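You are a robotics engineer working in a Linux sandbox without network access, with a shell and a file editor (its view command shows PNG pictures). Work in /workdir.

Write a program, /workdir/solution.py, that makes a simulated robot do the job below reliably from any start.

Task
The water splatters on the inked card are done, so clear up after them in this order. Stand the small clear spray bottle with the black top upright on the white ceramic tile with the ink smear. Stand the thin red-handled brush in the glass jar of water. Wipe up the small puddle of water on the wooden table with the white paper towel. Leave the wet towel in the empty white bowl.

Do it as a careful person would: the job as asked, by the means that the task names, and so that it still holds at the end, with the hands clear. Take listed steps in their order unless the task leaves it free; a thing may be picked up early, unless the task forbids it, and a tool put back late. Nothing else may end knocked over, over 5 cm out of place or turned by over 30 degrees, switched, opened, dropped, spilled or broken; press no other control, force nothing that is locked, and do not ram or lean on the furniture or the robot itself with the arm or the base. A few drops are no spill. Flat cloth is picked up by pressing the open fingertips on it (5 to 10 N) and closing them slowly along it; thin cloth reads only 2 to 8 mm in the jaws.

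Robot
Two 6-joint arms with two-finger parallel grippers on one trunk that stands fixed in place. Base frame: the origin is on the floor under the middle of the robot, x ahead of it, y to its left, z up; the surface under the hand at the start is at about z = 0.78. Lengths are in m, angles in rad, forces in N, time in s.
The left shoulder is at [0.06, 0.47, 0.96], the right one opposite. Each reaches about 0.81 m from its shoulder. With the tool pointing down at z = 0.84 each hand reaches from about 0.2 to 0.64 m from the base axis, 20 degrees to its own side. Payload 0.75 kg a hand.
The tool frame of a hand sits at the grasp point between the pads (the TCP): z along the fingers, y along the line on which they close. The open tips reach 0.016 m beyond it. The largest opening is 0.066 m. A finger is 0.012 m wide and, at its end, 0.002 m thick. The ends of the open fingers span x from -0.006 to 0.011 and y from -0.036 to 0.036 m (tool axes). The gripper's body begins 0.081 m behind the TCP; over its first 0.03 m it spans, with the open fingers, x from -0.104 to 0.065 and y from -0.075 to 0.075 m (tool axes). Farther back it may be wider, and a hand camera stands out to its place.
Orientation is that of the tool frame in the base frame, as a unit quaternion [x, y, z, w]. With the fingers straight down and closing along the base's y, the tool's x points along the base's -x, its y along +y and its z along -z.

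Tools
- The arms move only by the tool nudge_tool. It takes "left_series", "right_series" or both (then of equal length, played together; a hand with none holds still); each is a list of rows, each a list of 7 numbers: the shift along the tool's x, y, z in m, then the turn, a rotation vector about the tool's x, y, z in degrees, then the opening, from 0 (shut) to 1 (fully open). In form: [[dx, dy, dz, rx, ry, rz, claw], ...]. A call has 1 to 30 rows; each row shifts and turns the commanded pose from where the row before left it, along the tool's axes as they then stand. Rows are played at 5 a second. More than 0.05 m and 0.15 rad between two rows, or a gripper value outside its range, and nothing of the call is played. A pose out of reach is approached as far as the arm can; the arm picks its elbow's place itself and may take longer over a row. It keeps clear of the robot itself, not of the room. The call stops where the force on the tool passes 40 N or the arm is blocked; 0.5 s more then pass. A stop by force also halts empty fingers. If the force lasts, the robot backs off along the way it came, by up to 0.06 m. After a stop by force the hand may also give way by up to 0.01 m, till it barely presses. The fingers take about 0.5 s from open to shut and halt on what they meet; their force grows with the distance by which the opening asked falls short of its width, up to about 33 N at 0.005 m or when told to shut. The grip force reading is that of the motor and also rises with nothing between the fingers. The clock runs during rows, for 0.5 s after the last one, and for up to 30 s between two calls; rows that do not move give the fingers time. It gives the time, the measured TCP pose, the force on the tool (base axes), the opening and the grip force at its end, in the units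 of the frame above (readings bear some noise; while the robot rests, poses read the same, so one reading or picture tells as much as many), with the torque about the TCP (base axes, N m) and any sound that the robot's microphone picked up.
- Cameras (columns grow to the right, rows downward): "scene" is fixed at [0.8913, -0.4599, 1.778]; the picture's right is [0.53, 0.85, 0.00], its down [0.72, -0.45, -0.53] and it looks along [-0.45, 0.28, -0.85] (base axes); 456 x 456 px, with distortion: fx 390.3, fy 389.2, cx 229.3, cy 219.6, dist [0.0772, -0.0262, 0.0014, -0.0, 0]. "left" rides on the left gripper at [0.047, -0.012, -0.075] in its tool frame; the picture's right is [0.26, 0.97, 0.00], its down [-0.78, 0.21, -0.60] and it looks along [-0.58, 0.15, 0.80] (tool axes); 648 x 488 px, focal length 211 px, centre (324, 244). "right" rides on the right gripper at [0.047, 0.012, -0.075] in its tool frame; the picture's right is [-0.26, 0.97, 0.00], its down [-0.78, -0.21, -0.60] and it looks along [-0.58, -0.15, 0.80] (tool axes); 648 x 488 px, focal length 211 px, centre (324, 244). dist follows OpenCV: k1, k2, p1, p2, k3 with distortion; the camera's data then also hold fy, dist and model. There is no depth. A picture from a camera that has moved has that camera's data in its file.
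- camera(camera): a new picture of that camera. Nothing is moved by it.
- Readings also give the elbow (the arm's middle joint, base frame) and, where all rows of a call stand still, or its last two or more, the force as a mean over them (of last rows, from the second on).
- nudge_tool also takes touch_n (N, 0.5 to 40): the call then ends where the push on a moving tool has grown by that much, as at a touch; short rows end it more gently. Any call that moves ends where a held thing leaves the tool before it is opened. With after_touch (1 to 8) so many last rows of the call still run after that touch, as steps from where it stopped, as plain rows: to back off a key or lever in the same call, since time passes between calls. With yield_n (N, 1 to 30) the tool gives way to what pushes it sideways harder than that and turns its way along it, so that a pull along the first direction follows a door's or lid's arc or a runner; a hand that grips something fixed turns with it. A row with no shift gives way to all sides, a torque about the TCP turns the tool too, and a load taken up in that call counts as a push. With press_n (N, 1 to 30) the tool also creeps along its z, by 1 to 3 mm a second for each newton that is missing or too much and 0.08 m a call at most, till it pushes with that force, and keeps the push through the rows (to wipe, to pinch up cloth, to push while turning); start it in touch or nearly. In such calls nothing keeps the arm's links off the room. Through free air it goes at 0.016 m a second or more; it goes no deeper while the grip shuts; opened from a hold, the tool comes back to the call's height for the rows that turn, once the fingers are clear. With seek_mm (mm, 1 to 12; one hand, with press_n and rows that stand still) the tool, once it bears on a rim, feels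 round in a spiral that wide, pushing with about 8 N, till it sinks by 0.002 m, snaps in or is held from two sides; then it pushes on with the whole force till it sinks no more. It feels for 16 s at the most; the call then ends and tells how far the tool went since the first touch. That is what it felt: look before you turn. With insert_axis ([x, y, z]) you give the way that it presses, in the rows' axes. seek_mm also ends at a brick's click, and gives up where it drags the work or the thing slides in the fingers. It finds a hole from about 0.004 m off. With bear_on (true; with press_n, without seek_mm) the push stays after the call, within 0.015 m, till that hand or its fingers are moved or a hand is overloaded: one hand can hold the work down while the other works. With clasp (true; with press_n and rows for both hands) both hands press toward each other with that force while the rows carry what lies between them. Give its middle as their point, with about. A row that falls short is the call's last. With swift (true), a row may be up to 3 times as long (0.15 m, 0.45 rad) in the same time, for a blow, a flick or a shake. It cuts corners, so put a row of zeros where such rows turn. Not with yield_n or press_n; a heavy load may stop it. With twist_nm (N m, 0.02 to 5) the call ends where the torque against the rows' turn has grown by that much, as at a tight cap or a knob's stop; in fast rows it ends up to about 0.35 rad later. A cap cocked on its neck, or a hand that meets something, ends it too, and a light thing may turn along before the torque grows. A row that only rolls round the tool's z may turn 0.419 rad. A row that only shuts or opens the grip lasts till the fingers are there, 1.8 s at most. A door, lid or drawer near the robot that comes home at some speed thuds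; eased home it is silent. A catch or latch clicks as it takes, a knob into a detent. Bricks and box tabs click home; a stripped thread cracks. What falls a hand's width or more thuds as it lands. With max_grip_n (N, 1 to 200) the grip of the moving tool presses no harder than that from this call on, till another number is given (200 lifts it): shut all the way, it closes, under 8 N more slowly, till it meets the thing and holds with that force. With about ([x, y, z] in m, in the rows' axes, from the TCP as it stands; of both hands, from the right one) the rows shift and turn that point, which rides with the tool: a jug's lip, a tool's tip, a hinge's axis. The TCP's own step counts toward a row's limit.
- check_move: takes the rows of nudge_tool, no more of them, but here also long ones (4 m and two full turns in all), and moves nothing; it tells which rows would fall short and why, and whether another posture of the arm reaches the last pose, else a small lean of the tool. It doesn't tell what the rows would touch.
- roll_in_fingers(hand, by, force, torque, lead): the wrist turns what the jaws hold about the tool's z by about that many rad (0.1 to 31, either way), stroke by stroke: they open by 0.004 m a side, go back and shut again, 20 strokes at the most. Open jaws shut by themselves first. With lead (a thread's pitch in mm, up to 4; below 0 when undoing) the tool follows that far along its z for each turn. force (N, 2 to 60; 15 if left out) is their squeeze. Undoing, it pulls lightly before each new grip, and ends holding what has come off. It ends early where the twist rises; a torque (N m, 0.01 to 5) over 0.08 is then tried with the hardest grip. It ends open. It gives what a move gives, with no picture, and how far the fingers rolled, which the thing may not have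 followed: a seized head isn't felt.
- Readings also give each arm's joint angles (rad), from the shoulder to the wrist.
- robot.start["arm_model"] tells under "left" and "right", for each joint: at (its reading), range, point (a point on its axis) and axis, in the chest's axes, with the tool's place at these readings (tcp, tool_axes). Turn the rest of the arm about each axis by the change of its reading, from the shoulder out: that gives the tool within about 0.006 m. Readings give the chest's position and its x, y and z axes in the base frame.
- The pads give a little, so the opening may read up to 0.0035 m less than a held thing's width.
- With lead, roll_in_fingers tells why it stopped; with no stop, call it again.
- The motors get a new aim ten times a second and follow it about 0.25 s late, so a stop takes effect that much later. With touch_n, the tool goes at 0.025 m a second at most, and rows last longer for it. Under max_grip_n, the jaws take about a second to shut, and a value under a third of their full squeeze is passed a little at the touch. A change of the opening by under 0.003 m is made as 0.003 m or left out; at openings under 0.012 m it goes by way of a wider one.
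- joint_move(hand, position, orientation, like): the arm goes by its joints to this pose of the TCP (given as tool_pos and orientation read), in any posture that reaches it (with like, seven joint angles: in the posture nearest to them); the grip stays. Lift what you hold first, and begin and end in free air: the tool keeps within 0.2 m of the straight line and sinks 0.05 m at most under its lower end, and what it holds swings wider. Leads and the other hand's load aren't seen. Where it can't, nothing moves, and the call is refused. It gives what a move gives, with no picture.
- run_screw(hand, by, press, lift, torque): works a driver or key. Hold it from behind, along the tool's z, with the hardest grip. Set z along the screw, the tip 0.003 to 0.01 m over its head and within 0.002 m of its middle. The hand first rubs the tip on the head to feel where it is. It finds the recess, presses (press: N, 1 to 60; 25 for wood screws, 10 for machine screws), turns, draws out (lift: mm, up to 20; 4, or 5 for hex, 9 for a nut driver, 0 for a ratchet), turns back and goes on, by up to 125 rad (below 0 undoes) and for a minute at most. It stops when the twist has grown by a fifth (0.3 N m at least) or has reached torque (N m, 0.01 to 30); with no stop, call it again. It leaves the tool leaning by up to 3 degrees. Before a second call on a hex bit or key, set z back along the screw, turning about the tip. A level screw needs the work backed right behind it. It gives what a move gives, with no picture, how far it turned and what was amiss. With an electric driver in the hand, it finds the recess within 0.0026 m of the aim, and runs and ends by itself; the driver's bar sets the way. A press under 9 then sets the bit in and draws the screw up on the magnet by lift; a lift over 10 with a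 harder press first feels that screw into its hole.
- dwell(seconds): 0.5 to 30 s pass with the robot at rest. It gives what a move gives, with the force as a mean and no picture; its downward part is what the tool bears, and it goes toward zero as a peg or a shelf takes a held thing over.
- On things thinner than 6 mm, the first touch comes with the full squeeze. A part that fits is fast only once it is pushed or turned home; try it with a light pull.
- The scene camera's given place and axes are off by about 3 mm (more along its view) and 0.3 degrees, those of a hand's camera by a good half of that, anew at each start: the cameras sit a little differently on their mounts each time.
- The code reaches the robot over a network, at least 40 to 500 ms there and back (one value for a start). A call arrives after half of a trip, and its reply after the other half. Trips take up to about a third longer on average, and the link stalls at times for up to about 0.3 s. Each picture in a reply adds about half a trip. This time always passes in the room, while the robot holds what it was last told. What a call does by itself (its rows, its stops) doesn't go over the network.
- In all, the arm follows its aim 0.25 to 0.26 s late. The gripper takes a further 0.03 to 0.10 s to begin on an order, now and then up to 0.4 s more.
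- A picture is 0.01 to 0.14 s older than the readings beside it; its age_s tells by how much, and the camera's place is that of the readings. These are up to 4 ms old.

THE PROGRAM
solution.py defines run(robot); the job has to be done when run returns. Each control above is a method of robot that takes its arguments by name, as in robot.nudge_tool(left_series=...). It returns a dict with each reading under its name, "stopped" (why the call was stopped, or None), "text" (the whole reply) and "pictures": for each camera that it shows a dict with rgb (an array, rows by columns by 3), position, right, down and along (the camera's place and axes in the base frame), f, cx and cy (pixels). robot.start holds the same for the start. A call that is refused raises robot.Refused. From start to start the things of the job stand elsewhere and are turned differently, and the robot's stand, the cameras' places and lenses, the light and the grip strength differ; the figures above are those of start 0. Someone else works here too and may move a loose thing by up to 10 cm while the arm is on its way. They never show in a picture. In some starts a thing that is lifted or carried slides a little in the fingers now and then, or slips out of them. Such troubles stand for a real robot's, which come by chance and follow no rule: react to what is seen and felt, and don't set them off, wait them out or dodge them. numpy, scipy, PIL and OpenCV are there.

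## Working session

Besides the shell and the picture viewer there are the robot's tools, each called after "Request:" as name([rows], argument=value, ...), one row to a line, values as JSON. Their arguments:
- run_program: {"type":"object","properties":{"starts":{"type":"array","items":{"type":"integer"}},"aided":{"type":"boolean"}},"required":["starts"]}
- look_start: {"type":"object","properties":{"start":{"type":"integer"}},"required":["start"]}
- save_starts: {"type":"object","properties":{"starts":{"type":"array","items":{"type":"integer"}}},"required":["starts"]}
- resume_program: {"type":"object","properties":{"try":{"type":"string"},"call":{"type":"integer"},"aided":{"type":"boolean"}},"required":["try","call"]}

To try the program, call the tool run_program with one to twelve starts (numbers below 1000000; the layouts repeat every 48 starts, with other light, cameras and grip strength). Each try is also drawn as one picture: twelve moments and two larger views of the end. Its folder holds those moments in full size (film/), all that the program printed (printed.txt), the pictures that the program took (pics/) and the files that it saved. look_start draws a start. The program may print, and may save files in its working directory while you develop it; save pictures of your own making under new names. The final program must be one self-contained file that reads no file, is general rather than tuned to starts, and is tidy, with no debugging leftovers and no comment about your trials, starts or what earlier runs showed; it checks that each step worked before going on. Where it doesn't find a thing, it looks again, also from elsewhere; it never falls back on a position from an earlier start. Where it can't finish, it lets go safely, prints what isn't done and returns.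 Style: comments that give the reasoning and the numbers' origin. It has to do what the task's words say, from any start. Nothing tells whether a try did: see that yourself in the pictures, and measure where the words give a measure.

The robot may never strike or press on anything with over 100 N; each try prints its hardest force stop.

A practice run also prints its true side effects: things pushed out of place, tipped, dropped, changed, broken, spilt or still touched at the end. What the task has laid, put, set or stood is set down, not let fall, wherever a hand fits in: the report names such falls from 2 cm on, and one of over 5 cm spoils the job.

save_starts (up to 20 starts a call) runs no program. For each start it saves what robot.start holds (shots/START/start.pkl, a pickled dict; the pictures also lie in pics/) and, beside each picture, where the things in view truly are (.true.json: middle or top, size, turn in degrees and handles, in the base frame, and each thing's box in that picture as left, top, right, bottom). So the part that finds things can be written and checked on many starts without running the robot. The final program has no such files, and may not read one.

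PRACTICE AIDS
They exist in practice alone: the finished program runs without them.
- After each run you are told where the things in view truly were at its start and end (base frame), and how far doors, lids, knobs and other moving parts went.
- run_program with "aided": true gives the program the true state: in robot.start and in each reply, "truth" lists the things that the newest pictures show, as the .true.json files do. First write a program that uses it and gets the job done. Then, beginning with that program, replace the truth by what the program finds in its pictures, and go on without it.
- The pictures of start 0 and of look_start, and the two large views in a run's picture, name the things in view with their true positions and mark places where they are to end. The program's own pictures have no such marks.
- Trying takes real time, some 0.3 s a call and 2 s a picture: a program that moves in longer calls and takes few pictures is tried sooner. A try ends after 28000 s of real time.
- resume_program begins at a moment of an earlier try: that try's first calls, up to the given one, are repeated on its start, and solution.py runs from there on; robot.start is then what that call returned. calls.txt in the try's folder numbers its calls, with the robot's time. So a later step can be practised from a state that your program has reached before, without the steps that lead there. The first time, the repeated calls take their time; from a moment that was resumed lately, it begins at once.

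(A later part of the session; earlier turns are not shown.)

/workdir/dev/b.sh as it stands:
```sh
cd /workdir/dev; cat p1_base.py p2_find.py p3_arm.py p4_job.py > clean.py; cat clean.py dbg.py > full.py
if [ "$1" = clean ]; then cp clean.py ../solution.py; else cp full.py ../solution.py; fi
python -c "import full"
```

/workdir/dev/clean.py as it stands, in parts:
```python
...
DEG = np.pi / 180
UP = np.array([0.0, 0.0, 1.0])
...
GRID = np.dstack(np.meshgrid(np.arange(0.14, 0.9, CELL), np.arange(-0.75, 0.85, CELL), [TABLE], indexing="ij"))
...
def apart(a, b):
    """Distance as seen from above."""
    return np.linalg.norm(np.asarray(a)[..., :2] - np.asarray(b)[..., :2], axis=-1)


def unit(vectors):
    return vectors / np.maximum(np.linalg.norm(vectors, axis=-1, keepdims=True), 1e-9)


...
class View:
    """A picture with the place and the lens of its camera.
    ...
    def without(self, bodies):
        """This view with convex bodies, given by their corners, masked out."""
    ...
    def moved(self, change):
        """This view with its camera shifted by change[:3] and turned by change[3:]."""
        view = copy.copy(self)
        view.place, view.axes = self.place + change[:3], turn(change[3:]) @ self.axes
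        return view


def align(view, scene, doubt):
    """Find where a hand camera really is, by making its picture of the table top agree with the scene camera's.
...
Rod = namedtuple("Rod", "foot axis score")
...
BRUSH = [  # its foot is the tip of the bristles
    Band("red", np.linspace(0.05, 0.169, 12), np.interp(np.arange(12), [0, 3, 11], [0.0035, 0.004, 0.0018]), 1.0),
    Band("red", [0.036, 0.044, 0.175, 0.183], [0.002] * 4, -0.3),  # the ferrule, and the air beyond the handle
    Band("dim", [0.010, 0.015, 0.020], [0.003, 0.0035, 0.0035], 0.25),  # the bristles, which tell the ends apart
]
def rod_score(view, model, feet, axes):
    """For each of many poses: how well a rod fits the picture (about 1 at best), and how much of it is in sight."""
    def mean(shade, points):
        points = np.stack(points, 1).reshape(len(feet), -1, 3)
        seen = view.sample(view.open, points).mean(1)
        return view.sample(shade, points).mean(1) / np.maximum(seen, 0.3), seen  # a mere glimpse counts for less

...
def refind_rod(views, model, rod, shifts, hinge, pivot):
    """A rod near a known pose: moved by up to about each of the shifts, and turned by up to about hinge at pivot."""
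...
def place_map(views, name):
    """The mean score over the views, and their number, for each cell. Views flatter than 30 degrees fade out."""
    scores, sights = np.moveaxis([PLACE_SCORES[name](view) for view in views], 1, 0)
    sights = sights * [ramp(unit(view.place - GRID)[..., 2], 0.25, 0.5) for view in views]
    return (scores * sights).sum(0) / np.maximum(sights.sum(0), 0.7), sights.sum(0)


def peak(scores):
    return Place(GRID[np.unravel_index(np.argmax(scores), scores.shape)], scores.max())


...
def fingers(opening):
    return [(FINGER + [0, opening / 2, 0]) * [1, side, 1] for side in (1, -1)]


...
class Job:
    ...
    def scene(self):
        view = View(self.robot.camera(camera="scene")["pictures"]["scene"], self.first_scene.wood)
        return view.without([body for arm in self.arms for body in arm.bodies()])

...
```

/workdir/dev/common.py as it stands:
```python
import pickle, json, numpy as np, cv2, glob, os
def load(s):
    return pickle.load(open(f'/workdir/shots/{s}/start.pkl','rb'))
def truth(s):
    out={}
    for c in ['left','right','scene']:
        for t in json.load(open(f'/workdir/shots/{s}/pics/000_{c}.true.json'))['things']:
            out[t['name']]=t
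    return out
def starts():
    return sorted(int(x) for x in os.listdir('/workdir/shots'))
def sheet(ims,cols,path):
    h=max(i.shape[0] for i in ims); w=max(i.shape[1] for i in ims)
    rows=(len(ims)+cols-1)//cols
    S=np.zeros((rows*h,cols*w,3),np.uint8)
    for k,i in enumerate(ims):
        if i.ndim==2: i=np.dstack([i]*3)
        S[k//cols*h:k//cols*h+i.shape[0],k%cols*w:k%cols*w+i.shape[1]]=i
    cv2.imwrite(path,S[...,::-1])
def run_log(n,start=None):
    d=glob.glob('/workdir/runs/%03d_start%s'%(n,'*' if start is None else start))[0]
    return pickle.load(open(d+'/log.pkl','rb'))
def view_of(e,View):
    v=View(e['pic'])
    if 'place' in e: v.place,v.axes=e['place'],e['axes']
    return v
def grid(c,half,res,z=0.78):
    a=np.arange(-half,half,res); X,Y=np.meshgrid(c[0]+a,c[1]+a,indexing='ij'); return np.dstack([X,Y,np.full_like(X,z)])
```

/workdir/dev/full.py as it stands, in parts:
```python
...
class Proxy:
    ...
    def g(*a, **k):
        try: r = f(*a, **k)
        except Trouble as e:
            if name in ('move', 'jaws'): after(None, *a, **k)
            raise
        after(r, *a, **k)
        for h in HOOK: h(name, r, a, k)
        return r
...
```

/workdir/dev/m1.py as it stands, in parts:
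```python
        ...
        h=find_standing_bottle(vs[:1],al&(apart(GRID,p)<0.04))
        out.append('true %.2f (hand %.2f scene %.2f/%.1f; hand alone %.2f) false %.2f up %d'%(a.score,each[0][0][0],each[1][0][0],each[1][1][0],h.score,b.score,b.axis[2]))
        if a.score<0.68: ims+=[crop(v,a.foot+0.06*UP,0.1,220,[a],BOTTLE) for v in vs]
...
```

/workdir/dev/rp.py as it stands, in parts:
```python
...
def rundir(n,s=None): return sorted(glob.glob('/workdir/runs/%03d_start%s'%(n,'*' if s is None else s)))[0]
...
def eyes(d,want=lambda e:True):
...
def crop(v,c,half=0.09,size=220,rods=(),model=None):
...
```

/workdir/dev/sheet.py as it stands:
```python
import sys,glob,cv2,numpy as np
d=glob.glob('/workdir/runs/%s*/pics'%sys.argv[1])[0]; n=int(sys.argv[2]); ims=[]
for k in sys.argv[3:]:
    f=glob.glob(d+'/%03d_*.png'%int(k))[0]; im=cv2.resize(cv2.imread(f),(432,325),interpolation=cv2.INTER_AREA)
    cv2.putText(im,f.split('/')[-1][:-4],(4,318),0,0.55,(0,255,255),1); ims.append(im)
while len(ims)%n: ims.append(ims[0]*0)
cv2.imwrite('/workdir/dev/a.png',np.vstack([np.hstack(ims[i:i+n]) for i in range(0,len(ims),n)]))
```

View /workdir/dev/a.png

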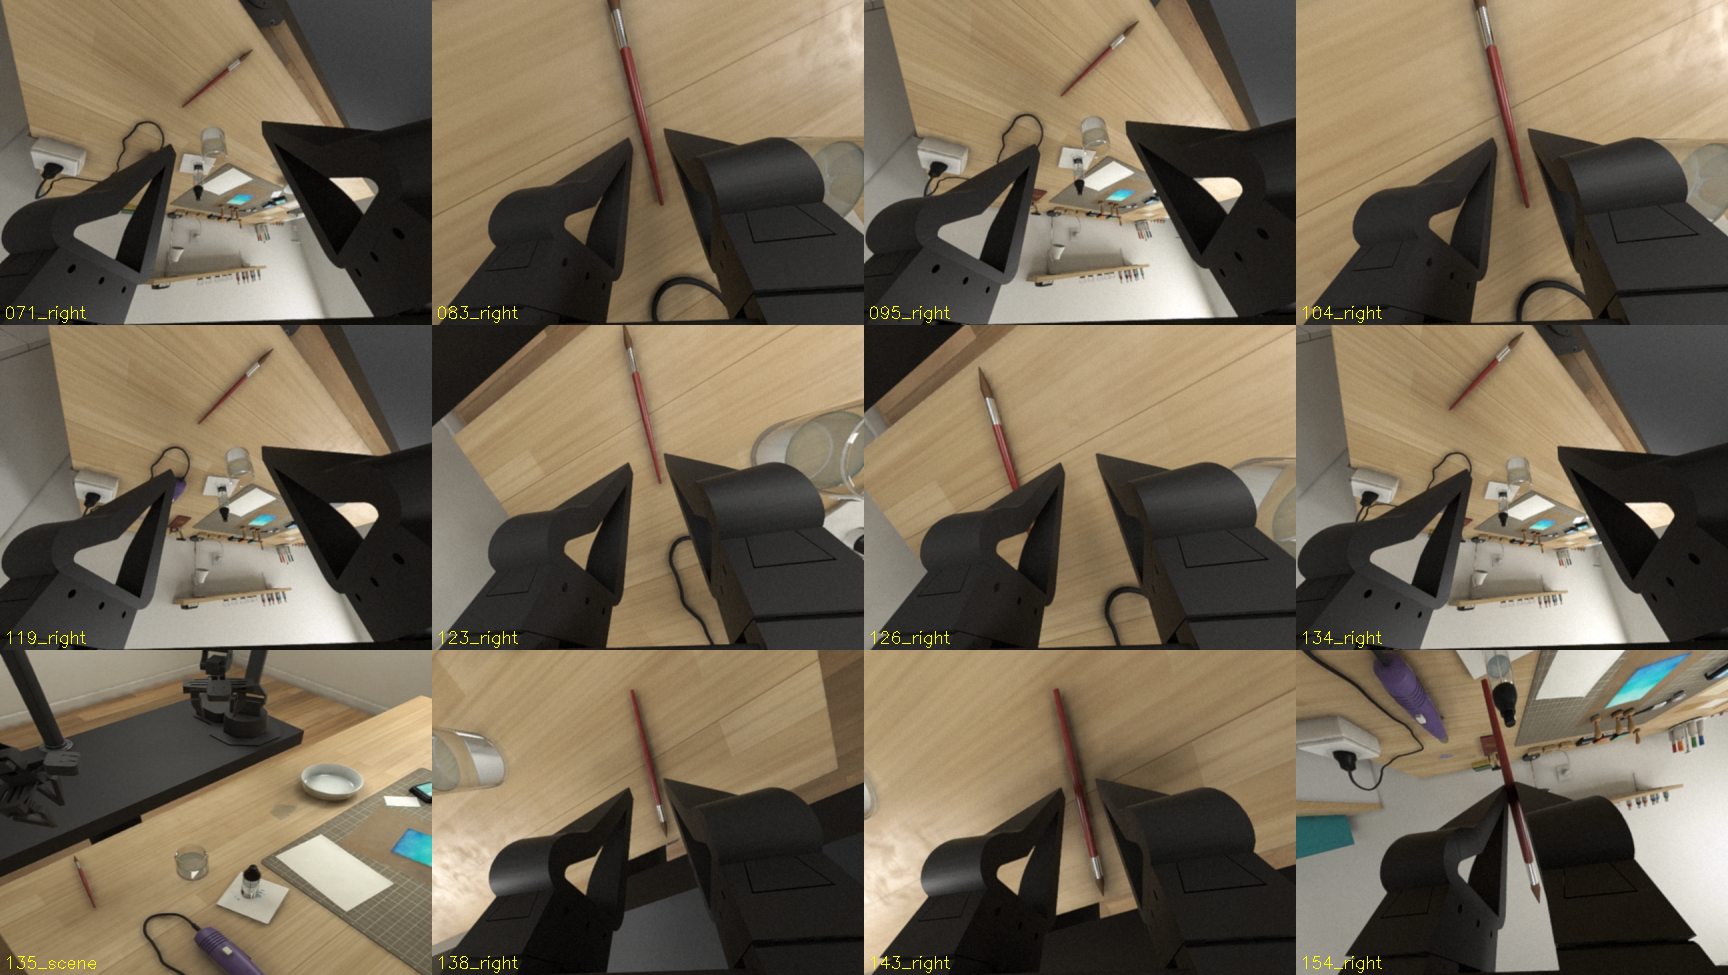

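Request:
run_program(starts=[480006,480012], aided=true)

```text
start 480006: the program ran to its end; ended at 391 s after 192 calls; force stops 0; side effects: none; picture: runs/035_start480006/film.png
truly, at the start (base frame, m): mister bottle middle [0.42, 0.1, 0.831], turned -90.0 degrees; palette tile middle [0.571, 0.012, 0.783], turned -160.0 degrees; round brush middle [0.318, -0.12, 0.784], turned 166.0 degrees; water jar middle [0.43, -0.029, 0.823], turned 171.0 degrees; paper towel middle [0.62, 0.196, 0.784], its own corners [[0.525, 0.274, 0.785], [0.512, 0.137, 0.784], [0.716, 0.117, 0.785], [0.729, 0.254, 0.787]], 100% lying open; water dish middle [0.402, 0.455, 0.803], turned -2.0 degrees; spray button middle [0.42, 0.1, 0.904], slid to -0.0 (shut 0.0, open 0.006); spray top middle [0.42, 0.1, 0.843], turned -90.0 degrees; heat tool switch middle [0.65, -0.13, 0.834], slid to 0.0 (shut 0.0, open 0.012)
truly, at the end (base frame, m): mister bottle middle [0.563, 0.008, 0.838], turned -63.0 degrees; palette tile middle [0.571, 0.012, 0.783], turned -160.0 degrees; round brush middle [0.448, -0.023, 0.859], turned -157.0 degrees; water jar middle [0.43, -0.029, 0.823], turned 171.0 degrees; paper towel middle [0.396, 0.455, 0.797], its own corners [[0.35, 0.407, 0.82], [0.442, 0.431, 0.801], [0.458, 0.482, 0.812], [0.36, 0.49, 0.785]], 36% lying open; water dish middle [0.402, 0.455, 0.803], turned -2.0 degrees
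truly, parts that move: spray button slides from 0 (shut) to 6 (open) mm: -0 at the start, -0 to -0 on the way, -0 at the end; heat tool switch slides from 0 (shut) to 12 (open) mm: 0 at the start, 0 to 0 on the way, 0 at the end; embossing press lever turns from -18 (shut) to 0 (open) degrees: -18 at the start, -18 to -18 on the way, -18 at the end

start 480012: the program ran to its end; ended at 355 s after 178 calls; force stops 0; side effects: none; picture: runs/035_start480012/film.png
truly, at the start (base frame, m): mister bottle middle [0.42, 0.0, 0.831], turned -90.0 degrees; palette tile middle [0.728, -0.101, 0.783], turned 51.0 degrees; round brush middle [0.43, -0.347, 0.784], turned -61.0 degrees; water jar middle [0.375, -0.108, 0.823], turned -75.0 degrees; paper towel middle [0.62, 0.096, 0.784], its own corners [[0.525, 0.174, 0.785], [0.512, 0.037, 0.784], [0.716, 0.018, 0.785], [0.729, 0.155, 0.787]], 100% lying open; water dish middle [0.297, 0.463, 0.803], turned -74.0 degrees; spray button middle [0.42, 0.0, 0.904], slid to -0.0 (shut 0.0, open 0.006); spray top middle [0.42, 0.0, 0.843], turned -90.0 degrees
truly, at the end (base frame, m): mister bottle middle [0.711, -0.096, 0.838], turned -33.0 degrees; palette tile middle [0.728, -0.101, 0.783], turned 51.0 degrees; round brush middle [0.38, -0.09, 0.859], turned -107.0 degrees; water jar middle [0.375, -0.108, 0.823], turned -75.0 degrees; paper towel middle [0.292, 0.484, 0.802], its own corners [[0.271, 0.434, 0.791], [0.317, 0.466, 0.818], [0.328, 0.519, 0.785], [0.247, 0.542, 0.837]], 23% lying open; water dish middle [0.297, 0.463, 0.803], turned -74.0 degrees
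truly, parts that move: spray button slides from 0 (shut) to 6 (open) mm: -0 at the start, -0 to -0 on the way, -0 at the end; heat tool switch slides from 0 (shut) to 12 (open) mm: 0 at the start, 0 to 0 on the way, 0 at the end; embossing press lever turns from -18 (shut) to 0 (open) degrees: -18 at the start, -18 to -18 on the way, -18 at the end
```

```bash
cd /workdir/dev; sh b.sh clean; grep -E "note jar|Trouble" ../runs/035_start480012/printed.txt | cut -c1-150; echo;  grep -E "note brush|Trouble" ../runs/035_start480006/printed.txt | cut -c1-190; cat rp.py; head -30 s9.py
```

```text
   #18 note jar True 0.536 [ 0.37  -0.115  0.78 ]  TRUE [0.375, -0.108, 0.823] yaw -75.0 tilt 0 z [0.78, 0.866]
   #65 note jar True 0.590 [ 0.37 -0.11  0.78]  TRUE [0.375, -0.108, 0.823] yaw -75.0 tilt 0 z [0.78, 0.866]

   #18 note brush True 0.750 [ 0.315 -0.119  0.78 ] [ 0.973 -0.23   0.   ] TRUE [0.318, -0.12, 0.784] yaw 166.0 tilt 0 z [0.78, 0.788]
   #58 note brush True 1.118 [ 0.313 -0.119  0.78 ] [ 0.972 -0.235  0.   ] TRUE [0.318, -0.12, 0.784] yaw 166.0 tilt 0 z [0.78, 0.788]
   #79 note brush True 1.114 [ 0.314 -0.142  0.78 ] [ 0.974 -0.225  0.   ] TRUE [0.319, -0.144, 0.784] yaw 167.0 tilt 22 z [0.778, 0.789]
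   #113 note brush True 0.872 [ 0.443 -0.022  0.78 ] [0.493 0.201 0.846] TRUE [0.448, -0.023, 0.859] yaw -157.0 tilt 60 z [0.783, 0.935]
   #191 note brush True 0.882 [ 0.442 -0.022  0.78 ] [0.499 0.198 0.844] TRUE [0.448, -0.023, 0.859] yaw -157.0 tilt 60 z [0.783, 0.935]
# offline replay of a recorded run
import pickle,glob,cv2,sys,numpy as np,io,contextlib
from common import sheet
import full; from full import *
def rundir(n,s=None): return sorted(glob.glob('/workdir/runs/%03d_start%s'%(n,'*' if s is None else s)))[0]
def rec(d): return pickle.load(open(d+'/rec.pkl','rb'))
def files(d,R): return dict(zip([i for i,r in enumerate(R) if r[0]=='camera'],sorted(glob.glob(d+'/pics/*.png'))[3:]))
def reply(d,R,i):
    rep=dict(R[i][2]); rep['pictures']={c:dict(p,rgb=cv2.imread(files(d,R)[i] if i else d+'/pics/000_%s.png'%c)[...,::-1].copy()) for c,p in rep['pictures'].items()}; return rep
class Replay:
    replay=True
    class Refused(Exception): pass
    def __init__(s,d,upto=1e9): s.d=d; s.R=rec(d); s.i=0; s.start=reply(d,s.R,0); s.upto=upto
    def __getattr__(s,name):
        def call(**kw):
            s.i+=1
            if s.i>=len(s.R) or s.i>s.upto or s.R[s.i][0]!=name or kw.get('camera')!=s.R[s.i][1].get('camera'): raise EOFError('diverged at %d'%s.i)
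            return reply(s.d,s.R,s.i)
        return call
def replay(d,hook=None,upto=1e9,quiet=True):
    full.REC.clear(); full.HOOK[:]=[hook] if hook else []
    try:
        with contextlib.redirect_stdout(io.StringIO()) if quiet else contextlib.nullcontext(): full.run(Replay(d,upto))
    except EOFError as e: print(e)
def eyes(d,want=lambda e:True):
    R=rec(d); F=files(d,R); p=d+'/eyes.pkl'
    import os
    if not os.path.exists(p): p='/workdir/dev/eyes/'+os.path.basename(d)+'.pkl'
    for e in pickle.load(open(p,'rb')):
        if not want(e): continue
        vs=[]
        for i,pl,ax,op,wood in e['views']:
            pic=dict(list(R[i][2]['pictures'].values())[0],rgb=cv2.imread(F[i])[...,::-1].copy()); v=View(pic,wood); v.place,v.axes=pl,ax
            v.open=np.unpackbits(op)[:v.open.size].reshape(v.open.shape).astype(np.float32); v.free=v.free*v.open; vs.append(v)
        yield dict(e,views=vs,idx=e['views'][-1][0],masks={k:np.unpackbits(m)[:GRID[...,0].size].reshape(GRID.shape[:2])>0 for k,m in e['masks'].items()})
def rundirs(*ns): return [d for n in ns for d in sorted(glob.glob('/workdir/runs/%03d_start*'%n),key=lambda d:int(d.split('start')[1]))]
def crop(v,c,half=0.09,size=220,rods=(),model=None):
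    p=v.project(np.array([c]))[0]; h=half*v.focal[0]/max(np.dot(c-v.place,v.axes[:,2]),0.02); k=size/2/h
    M=np.array([[k,0,size/2-k*p[0]],[0,k,size/2-k*p[1]]]); im=cv2.warpAffine((v.rgb*(0.6+0.4*v.open[...,None])+[0,0,40]*(1-v.open[...,None])).astype(np.uint8),M,(size,size),flags=cv2.INTER_CUBIC)
    for rod,col in zip(rods,[(0,255,0),(255,0,0)]):
        for b in model:
            if b.weight<0: continue
            for hh,r in zip(b.heights,b.radii):
                cc=rod.foot+rod.axis*hh; sd=unit(np.cross(rod.axis,cc-v.place))
                for q in v.project(np.array([cc+sd*r,cc-sd*r])): cv2.circle(im,tuple(int(x) for x in M@[q[0],q[1],1]),1,col,-1)
    return im
from rp import *
def meas(view,held,tcp,axes,mid,half,model=BRUSH):
    shifts = np.array([held.axis * half, [0, 0.004, 0], np.cross(held.axis, [0, 0.005, 0])])
    rod=Rod(tcp+axes@(held.foot-mid*held.axis),axes@held.axis,1)
    with contextlib.redirect_stdout(io.StringIO()): f=refind_rod([view],model,rod,shifts@axes.T,axes[:,1]*24*DEG,tcp)
    return f,np.arcsin(np.cross(held.axis, f.axis @ axes)[1])/DEG,((f.foot - tcp) @ f.axis - held.foot @ held.axis)*1e3
n=0
for d in rundirs(26,25,24):
    for k,e in enumerate(eyes(d,lambda e:e['kind']=='eyes' and e['load'][0]=='brush')):
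        held=Rod(*e['load'][1]); tcp,axes=e['load'][2]
        if k==0: held0=held
        held=held0; b=Rod(tcp+axes@held.foot,axes@held.axis,1)
        ss=lambda v: rod_score(v, BRUSH, b.foot[None], b.axis[None])[1][0]*abs(unit(tcp-v.place)@axes[:,1])
        v=max(e['views'],key=ss)
        if ss(v)<0.2: continue
        r=[meas(v,held,tcp,axes,*x) for x in [(0,0.022),(0.012,0.026)]]; n+=1
        if abs(r[0][1]-r[1][1])>2 or abs(r[0][2]-r[1][2])>3 or abs(r[1][2])>9 or abs(r[1][1])>7: print(d[-3:],k,'%.2f'%ss(v),' | '.join('%.2f a%5.1f s%5.1f'%(a[0].score,a[1],a[2]) for a in r))
print(n)
```

```bash
cd /workdir/dev; cat > cl.py <<'E'
# views of runs made with the clean build (no record): poses from the json, corrected by aligning to the scene picture
import glob,json,cv2,numpy as np
import clean as S; from clean import *
np.set_printoptions(precision=3,suppress=True,linewidth=200)
def rdir(n,s): return glob.glob('/workdir/runs/%03d_start%d'%(n,s))[0]
def pic(f):
    import os
    j=f[:-4]+'.json'
    if not os.path.exists(j): j=f.rsplit('/',1)[0]+'/000_'+f.rsplit('_',1)[1][:-4]+'.json'
    return dict(json.load(open(j)),rgb=cv2.imread(f)[...,::-1].copy())
MOUNT={'left':(np.array([0.047,-0.012,-0.075]),np.transpose([[0.26,0.97,0],[-0.78,0.21,-0.6],[-0.58,0.15,0.8]])),'right':(np.array([0.047,0.012,-0.075]),np.transpose([[-0.26,0.97,0],[-0.78,-0.21,-0.6],[-0.58,-0.15,0.8]]))}
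def get(d,k,cam='*',opening=0.066):
    f=glob.glob(d+'/pics/%03d_%s.png'%(k,cam))[0]; cam=f.rsplit('_',1)[1][:-4]
    v=View(pic(f),View(pic(d+'/pics/000_%s.png'%cam)).wood); v.name=f.rsplit('/',1)[1][:-4]
    if cam=='scene': return v
    pl,ax=v.place,v.axes; v.place,v.axes=MOUNT[cam]; v=v.without(fingers(opening)); v.place,v.axes=pl,ax
    sc=min(glob.glob(d+'/pics/*scene.png'),key=lambda g:abs(int(g.rsplit('/',1)[1][:3])-k)) if k>24 else d+'/pics/000_scene.png'
    sc=View(pic(sc))
    for sh,sp in [(0.02,6),(0.008,2)]:
        c,_,v.match=align(v,sc,np.diag([sh]*3+[sp*DEG]*3)**2); v=v.moved(c)
    return v
E
cat > t1.py <<'E'
from cl import *
from rp import crop
d=rdir(34,480012); true=np.array([0.375,-0.108,0.78])
ims=[]
def rep(vs,show=True):
    m,s=place_map(vs,'jar'); dist=apart(GRID,true)
    a,b=peak(m*(dist<0.012)),peak(m*(dist>0.018)*(dist<0.2))
    print([v.name for v in vs] if len(vs)<3 else 'survey', ['%.2f'%getattr(v,'match',0) for v in vs],'true %.2f'%a.score,(a.centre-true)[:2],'other %.2f'%b.score,(b.centre-true)[:2],'sight %.1f'%s[dist<0.01].mean())
sv=[get(d,0,'scene'),get(d,0,'left')]+[get(d,k) for k in (4,6,9,11)]+[get(d,0,'right')]+[get(d,k) for k in (15,18,20,23)]
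rep(sv)
for v in sv: rep([v]); ims.append(crop(v,true+UP*0.04))
for ks in [(27,28),(30,31),(34,35),(37,38),(42,43),(80,81),(83,84),(105,106),(109,110),(122,123),(149,150),(173,174),(194,195)]:
    vs=[get(d,k) for k in ks]; rep(vs); rep(vs[:1]); ims.append(crop(vs[0],true+UP*0.04))
cv2.imwrite('a.png',np.vstack([np.hstack(ims[i:i+8]) for i in range(0,24,8)])[...,::-1])
E
python t1.py
```

```text
survey ['0.00', '0.66', '0.57', '0.94', '0.94', '0.51', '0.73', '0.63', '0.65', '0.67', '0.78'] true 0.55 [-0.005 -0.007] other 0.38 [-0.007 -0.017] sight 7.1
['000_scene'] ['0.00'] true 0.55 [-0.007 -0.007] other 0.46 [-0.012 -0.015] sight 0.7
['000_left'] ['0.66'] true 0.56 [-0.005 -0.007] other 0.55 [-0.015  0.02 ] sight 0.6
['004_left'] ['0.57'] true 0.46 [-0.005 -0.01 ] other 0.56 [-0.01 -0.02] sight 0.9
['006_left'] ['0.94'] true 0.19 [-0.01  -0.005] other 0.36 [0.02  0.068] sight 0.2
['009_left'] ['0.94'] true 0.00 [ 0.01  -0.005] other 0.17 [0.12 0.15] sight 0.0
['011_left'] ['0.51'] true 0.46 [-0.002 -0.005] other 0.26 [-0.017  0.008] sight 0.7
['000_right'] ['0.73'] true 0.77 [-0.005 -0.007] other 0.49 [-0.017 -0.005] sight 1.0
['015_right'] ['0.63'] true 0.36 [-0.005 -0.01 ] other 0.33 [0.12  0.068] sight 1.0
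['018_right'] ['0.65'] true 0.50 [-0.007 -0.007] other 0.44 [-0.012 -0.015] sight 0.9
['020_right'] ['0.67'] true 0.00 [-0.005 -0.01 ] other 0.34 [0.13 0.12] sight 0.0
['023_right'] ['0.78'] true 0.79 [-0.005 -0.007] other 0.50 [-0.017  0.005] sight 1.0
['027_left', '028_scene'] ['0.89', '0.00'] true 0.62 [-0.007 -0.007] other 0.41 [-0.012 -0.015] sight 1.7
['027_left'] ['0.89'] true 0.74 [-0.007 -0.007] other 0.59 [-0.007  0.02 ] sight 1.0
['030_left', '031_scene'] ['0.91', '0.00'] true 0.57 [-0.007 -0.007] other 0.39 [-0.015 -0.012] sight 1.4
['030_left'] ['0.91'] true 0.66 [-0.007 -0.007] other 0.38 [-0.015 -0.012] sight 0.8
['034_left', '035_scene'] ['0.89', '0.00'] true 0.61 [-0.005 -0.007] other 0.42 [-0.012 -0.015] sight 1.7
['034_left'] ['0.89'] true 0.76 [-0.005 -0.007] other 0.60 [-0.007  0.02 ] sight 1.0
['037_left', '038_scene'] ['0.91', '0.00'] true 0.56 [-0.007 -0.007] other 0.38 [-0.007 -0.017] sight 1.4
['037_left'] ['0.91'] true 0.66 [-0.007 -0.007] other 0.39 [-0.005 -0.02 ] sight 0.8
['042_right', '043_scene'] ['0.67', '0.00'] true 0.54 [-0.007 -0.007] other 0.39 [-0.012 -0.015] sight 1.5
['042_right'] ['0.67'] true 0.62 [ 0.005 -0.005] other 0.34 [ 0.018 -0.005] sight 0.8
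['080_right', '081_scene'] ['0.76', '0.00'] true 0.56 [-0.005 -0.005] other 0.58 [0.013 0.043] sight 1.0
['080_right'] ['0.76'] true 0.00 [0.005 0.01 ] other 0.13 [0.18  0.083] sight 0.0
['083_right', '084_scene'] ['0.68', '0.00'] true 0.59 [-0.005 -0.005] other 0.46 [0.013 0.043] sight 1.8
['083_right'] ['0.68'] true 0.61 [-0.005 -0.005] other 0.62 [-0.015 -0.027] sight 0.8
['105_left', '106_scene'] ['0.81', '0.00'] true 0.59 [-0.005 -0.007] other 0.42 [-0.012 -0.015] sight 2.0
['105_left'] ['0.81'] true 0.67 [-0.005 -0.01 ] other 0.50 [-0.007  0.068] sight 1.0
['109_left', '110_scene'] ['0.80', '0.00'] true 0.60 [-0.005 -0.007] other 0.41 [-0.012 -0.015] sight 2.0
['109_left'] ['0.80'] true 0.66 [-0.005 -0.01 ] other 0.48 [-0.007  0.068] sight 1.0
['122_right', '123_scene'] ['0.66', '0.00'] true 0.62 [-0.005 -0.005] other 0.46 [-0.015 -0.012] sight 2.0
['122_right'] ['0.66'] true 0.67 [-0.005 -0.005] other 0.52 [-0.015 -0.012] sight 1.0
['149_right', '150_scene'] ['0.68', '0.00'] true 0.54 [-0.007 -0.007] other 0.38 [-0.015 -0.012] sight 1.9
['149_right'] ['0.68'] true 0.59 [ 0.005 -0.002] other 0.31 [ 0.018 -0.007] sight 0.9
['173_right', '174_scene'] ['0.68', '0.00'] true 0.56 [-0.007 -0.007] other 0.39 [-0.012 -0.015] sight 1.9
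['173_right'] ['0.68'] true 0.59 [ 0.005 -0.002] other 0.33 [-0.015 -0.012] sight 0.9
['194_left', '195_scene'] ['0.82', '0.00'] true 0.30 [-0.01  -0.005] other 0.60 [-0.02  -0.022] sight 2.0
['194_left'] ['0.82'] true 0.30 [-0.01  -0.005] other 0.72 [-0.02  -0.022] sight 1.0
```

View /workdir/dev/a.png

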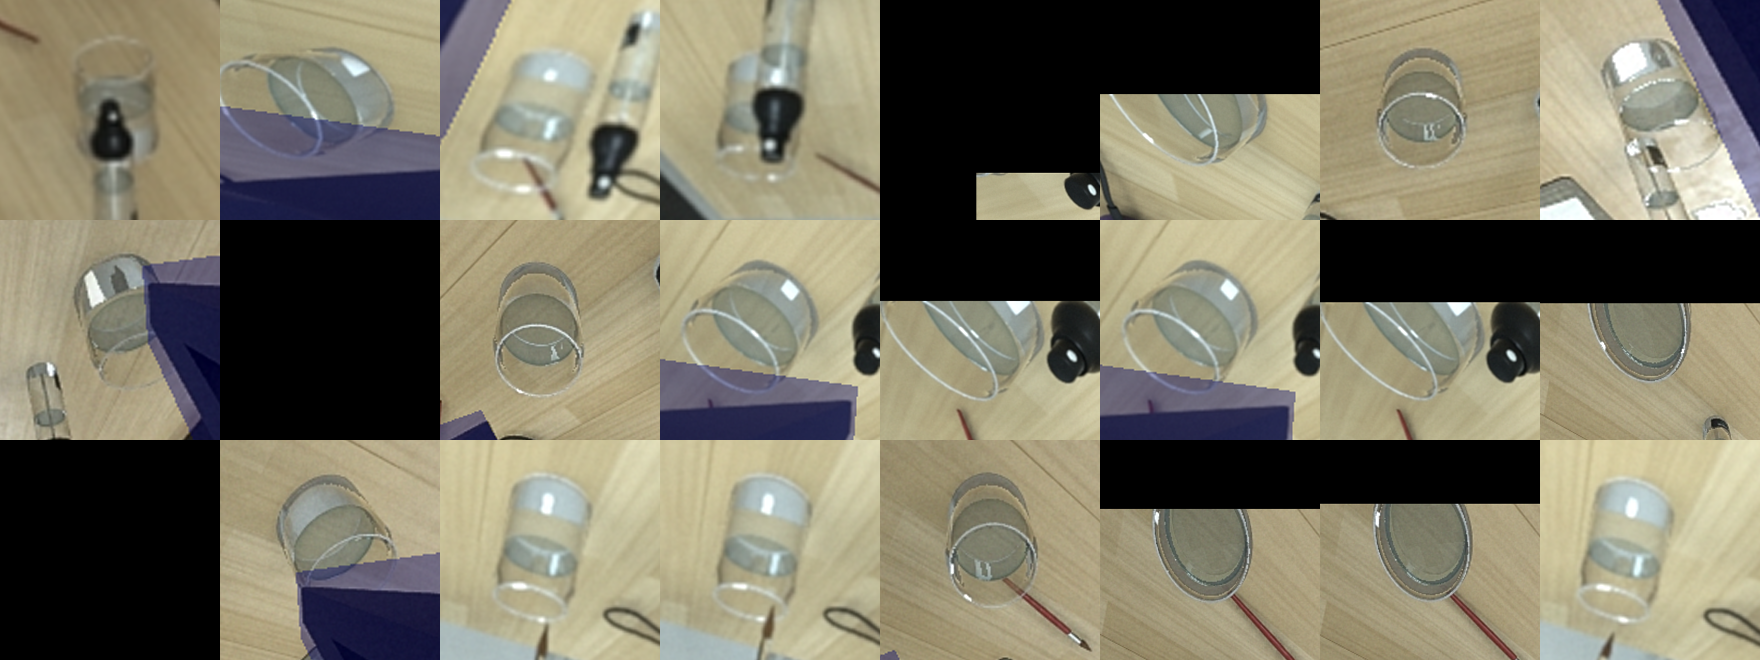

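```bash
cd /workdir/dev; cat > t2.py <<'E'
from cl import *
d=rdir(34,480012)
for k in (92,104,108,112,193,201,205,209):
    v=get(d,k,opening=0.007); p=View(pic(d+'/pics/%03d_right.png'%k))
    for w in (p,v):
        A=w.axes@Rotation.from_matrix(MOUNT['right'][1]).as_matrix().T; tcp=w.place-A@MOUNT['right'][0]
        print(k,tcp,'z',A[:,2],'lean %.0f'%(np.arccos(-A[2,2])/DEG),'y',A[:,1],getattr(w,'match',''))
for k in (105,106): print(get(d,k).place)
E
python t2.py; python sheet.py 034_start480012 4 92 104 108 112; sed -n '/#65 note jar/,/#101/p' ../runs/035_start480012/printed.txt | sed -E 's/q\[[^]]*\]//' | cut -c1-200 | tail -24
```

```text
92 [ 0.412 -0.32   0.806] z [ 0.213 -0.364 -0.906] lean 25 y [-0.864 -0.503 -0.001] 
92 [ 0.404 -0.331  0.806] z [ 0.22  -0.352 -0.91 ] lean 25 y [-0.87  -0.492 -0.02 ] 0.5524383382095734
104 [ 0.383 -0.066  1.019] z [ 0.226  0.727 -0.649] lean 50 y [-0.96   0.279 -0.022] 
104 [ 0.381 -0.074  1.015] z [ 0.211  0.73  -0.65 ] lean 49 y [-0.96   0.278  0.001] 0.5947093729380954
108 [ 0.384 -0.07   1.004] z [ 0.232  0.729 -0.644] lean 50 y [-0.958  0.285 -0.022] 
108 [ 0.382 -0.078  1.   ] z [ 0.217  0.731 -0.647] lean 50 y [-0.959  0.285  0.001] 0.6045145257704913
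112 [ 0.378 -0.085  0.951] z [ 0.222  0.734 -0.642] lean 50 y [-0.96   0.278 -0.015] 
112 [ 0.376 -0.087  0.951] z [ 0.211  0.726 -0.655] lean 49 y [-0.958  0.287  0.01 ] 0.5261918893997468
193 [ 0.356 -0.076  1.006] z [-0.507  0.843 -0.179] lean 80 y [-0.856 -0.516 -0.01 ] 
193 [ 0.356 -0.083  1.009] z [-0.515  0.84  -0.172] lean 80 y [-0.855 -0.519  0.024] 0.49806194474036675
201 [ 0.338 -0.094  1.007] z [-0.504  0.843 -0.188] lean 79 y [-0.857 -0.516 -0.015] 
201 [ 0.337 -0.111  1.011] z [-0.513  0.839 -0.183] lean 79 y [-0.854 -0.52   0.012] 0.5085726695831609
205 [ 0.34  -0.103  0.989] z [-0.516  0.838 -0.176] lean 80 y [-0.851 -0.525 -0.009] 
205 [ 0.338 -0.121  0.993] z [-0.525  0.834 -0.171] lean 80 y [-0.848 -0.53   0.019] 0.5406263367418688
209 [ 0.35  -0.115  0.935] z [-0.51   0.843 -0.169] lean 80 y [-0.855 -0.518 -0.006] 
209 [ 0.344 -0.135  0.94 ] z [-0.511  0.844 -0.166] lean 80 y [-0.857 -0.515  0.021] 0.5324865619810322
[0.337 0.277 1.016]
[0.719 0.834 1.588]
#69 144s r move [ 0.408 -0.328  0.827] err [ 0 -1 -1] 0.2 lean 25  F[2 2 5] o0.0264
   #70 refind brush 1.12 c [ 0.424 -0.357  0.784] foot [ 0.465 -0.432  0.784] d [0. 0. 0.] ang 0.0 tilt 90 TRUE [0.43, -0.347, 0.784] yaw -61.0 tilt 0 z [0.78, 0.788]
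#71 146s r move [ 0.408 -0.328  0.803] err [ 0 -1  1] 0.4 lean 25  F[2 3 5] o0.0264
   #72 refind brush 1.17 c [ 0.425 -0.358  0.784] foot [ 0.466 -0.433  0.784] d [ 1. -1.  0.] ang 0.2 tilt 90 TRUE [0.43, -0.347, 0.784] yaw -61.0 tilt 0 z [0.78, 0.788]
#73 148s r jaws (0.21, 2) {} [ 0.408 -0.328  0.802]  F[ 0 -2  4] o0.0142
#74 149s r jaws (0.21, 4) {'press': 3} [ 0.407 -0.328  0.796]  F[-1  0  6] o0.0142
#75 151s r jaws (0.21, 4) {'press': 3} [ 0.407 -0.328  0.794]  F[ 1  2 11] o0.0148
#76 152s r jaws (0.21, 4) {'press': 3} [ 0.407 -0.328  0.795]  F[0 2 9] o0.0148
#77 154s r jaws (0.0, 1) {'press': 3, 'max_grip_n': 200} [ 0.407 -0.329  0.795]  F[0 1 9] o0.0067
#78 155s r move [ 0.407 -0.329  0.855] err [-1  3 -1] 0.6 lean 25  F[ -1  -1 -10] o0.0067
#79 157s r move [ 0.406 -0.326  1.02 ] err [ 0 -3  2]  lean 25  F[ 0  1 -9] o0.0067
#80 161s r move [ 0.381 -0.072  1.019] err [ 0  0 -2] 0.9 lean 49  F[3 1 7] o0.0067
#81 165s l move [0.354 0.19  1.02 ] err [-2  1  1] 0.7 lean 56  F[ 2 -1  7] o0.0661
#85 167s r move [ 0.38  -0.077  1.   ] err [1 1 1] 0.5 lean 50  F[2 1 6] o0.0067
#89 170s r move [ 0.376 -0.091  0.947] err [0 0 0] 0.3 lean 50  F[2 2 6] o0.0067
#93 173s r move [ 0.373 -0.1    0.908] err [-1  1  0] 0.2 lean 50  F[1 2 5] o0.0067
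#94 175s r jaws (0.4315151515151515, 5) {} [ 0.373 -0.1    0.908]  F[0 1 1] o0.0287
#95 178s r move [ 0.355 -0.159  0.959] err [-2  0  3] 0.4 lean 50  F[10  9 -3] o0.0287
#96 182s l move [0.17 0.27 1.04] err [ 2  0 -2] 0.6 lean 1  F[  8 -10   3] o0.0661
#97 183s r move [ 0.353 -0.159  1.02 ] err [ 0 -2  1]  lean 50  F[ 1  0 -9] o0.0287
#98 186s r move [ 0.334 -0.146  1.02 ] err [ 1  2 -2] 0.5 lean 17  F[ -9 -12  -6] o0.0655
   faults r [-0.5  0.4 -0.7  0.4  0.7  0.6  0.2  0.3  0.3] [-6. -5. -0.  0.  1. -0.]
   #100 note brush True 0.673 [ 0.374 -0.096  0.78 ] [0.138 0.488 0.862] TRUE [0.38, -0.09, 0.859] yaw -107.0 tilt 66 z [0.783, 0.935]
#101 192s r move [ 0.17 -0.27  1.04] err [-1  2  2] 0.1 lean 0  F[ 6 10  3] o0.0655
```

View /workdir/dev/a.png

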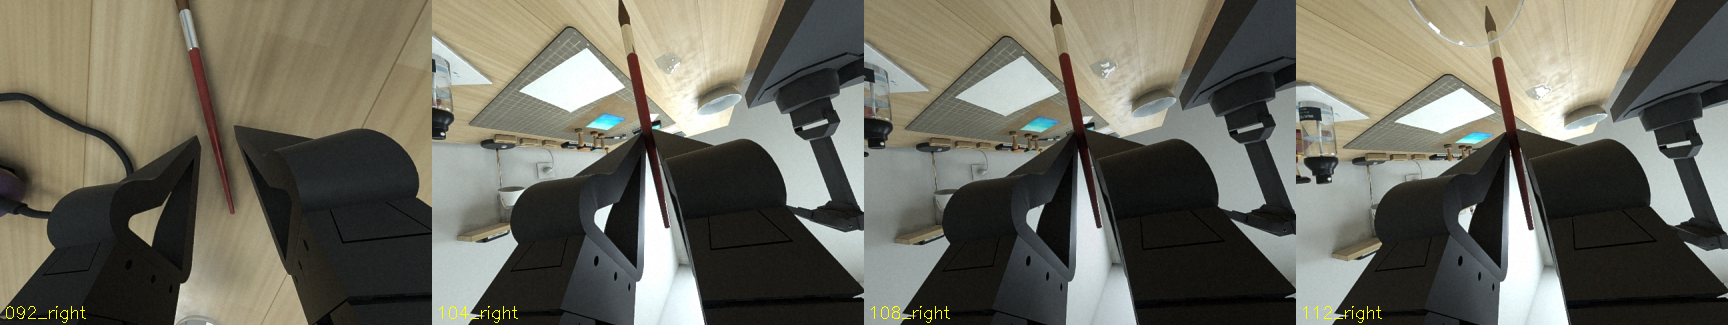

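```bash
cd /workdir/dev; cat > t3.py <<'E'
from cl import *
import rp
d=rdir(34,480012)
e=next(rp.eyes(rp.rundir(35,480012),lambda e:e['kind']=='eyes' and e['load'][0]=='brush')); held=Rod(*e['load'][1]); print(held)
def meas(views,held,tcp,axes):
    shifts = np.array([held.axis * 0.022, [0, 0.004, 0], np.cross(held.axis, [0, 0.005, 0])])
    rod=Rod(tcp+axes@held.foot,axes@held.axis,1)
    f=refind_rod(views,BRUSH,rod,shifts@axes.T,axes[:,1]*24*DEG,tcp)
    v=views[0]; ss=rod_score(v, BRUSH, rod.foot[None], rod.axis[None])[1][0]*abs(unit(tcp-v.place)@axes[:,1])
    print('   ss %.2f score %.2f angle %.1f slide %.1f'%(ss,f.score,np.arcsin(np.cross(held.axis, f.axis @ axes)[1])/DEG,((f.foot - tcp) @ f.axis - held.foot @ held.axis)*1e3),'dfoot',(f.foot-rod.foot)@axes)
    return rod,f
ims=[]
for vs in [[get(d,104,opening=0.007),get(d,105),get(d,106)],[get(d,108,opening=0.007),get(d,109),get(d,110)],e['views']]:
    w=vs[0]; own=e['views'][0]; t0,a0=e['load'][2]
    A=w.axes@own.axes.T@a0; tcp=w.place-A@a0.T@(own.place-t0); print(tcp,t0)
    for v in vs:
        r=meas([v],held,tcp,A); ims.append(rp.crop(v,r[0].foot+0.09*r[0].axis,0.11,330,r,BRUSH))
cv2.imwrite('a.png',np.vstack([np.hstack(ims[i:i+3]) for i in range(0,9,3)])[...,::-1])
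E
python t3.py
```

```text
Rod(foot=array([ 0.104, -0.   ,  0.06 ]), axis=array([-0.906,  0.   , -0.423]), score=1)
[ 0.383 -0.073  1.015] [ 0.381 -0.072  1.017]
   ss 0.10 score 1.18 angle -15.4 slide -12.2 dfoot [-0.013  0.001  0.036]
   ss 0.40 score 1.15 angle -13.8 slide 1.3 dfoot [-0.02   0.005  0.024]
   ss 0.06 score 0.93 angle -13.2 slide 4.9 dfoot [-0.025  0.005  0.025]
[ 0.384 -0.077  1.   ] [ 0.381 -0.072  1.017]
   ss 0.10 score 1.18 angle -15.4 slide -12.0 dfoot [-0.013  0.001  0.036]
   ss 0.41 score 1.15 angle -13.7 slide 0.8 dfoot [-0.02   0.005  0.025]
   ss 0.05 score 0.93 angle -12.9 slide 4.3 dfoot [-0.024  0.005  0.025]
[ 0.381 -0.072  1.017] [ 0.381 -0.072  1.017]
   ss 0.09 score 1.03 angle -14.7 slide -16.9 dfoot [-0.002  0.001  0.031]
   ss 0.17 score 0.84 angle 4.4 slide -1.9 dfoot [ 0.008 -0.001 -0.014]
   ss 0.04 score 0.86 angle 8.1 slide -15.7 dfoot [ 0.021  0.005 -0.005]
```

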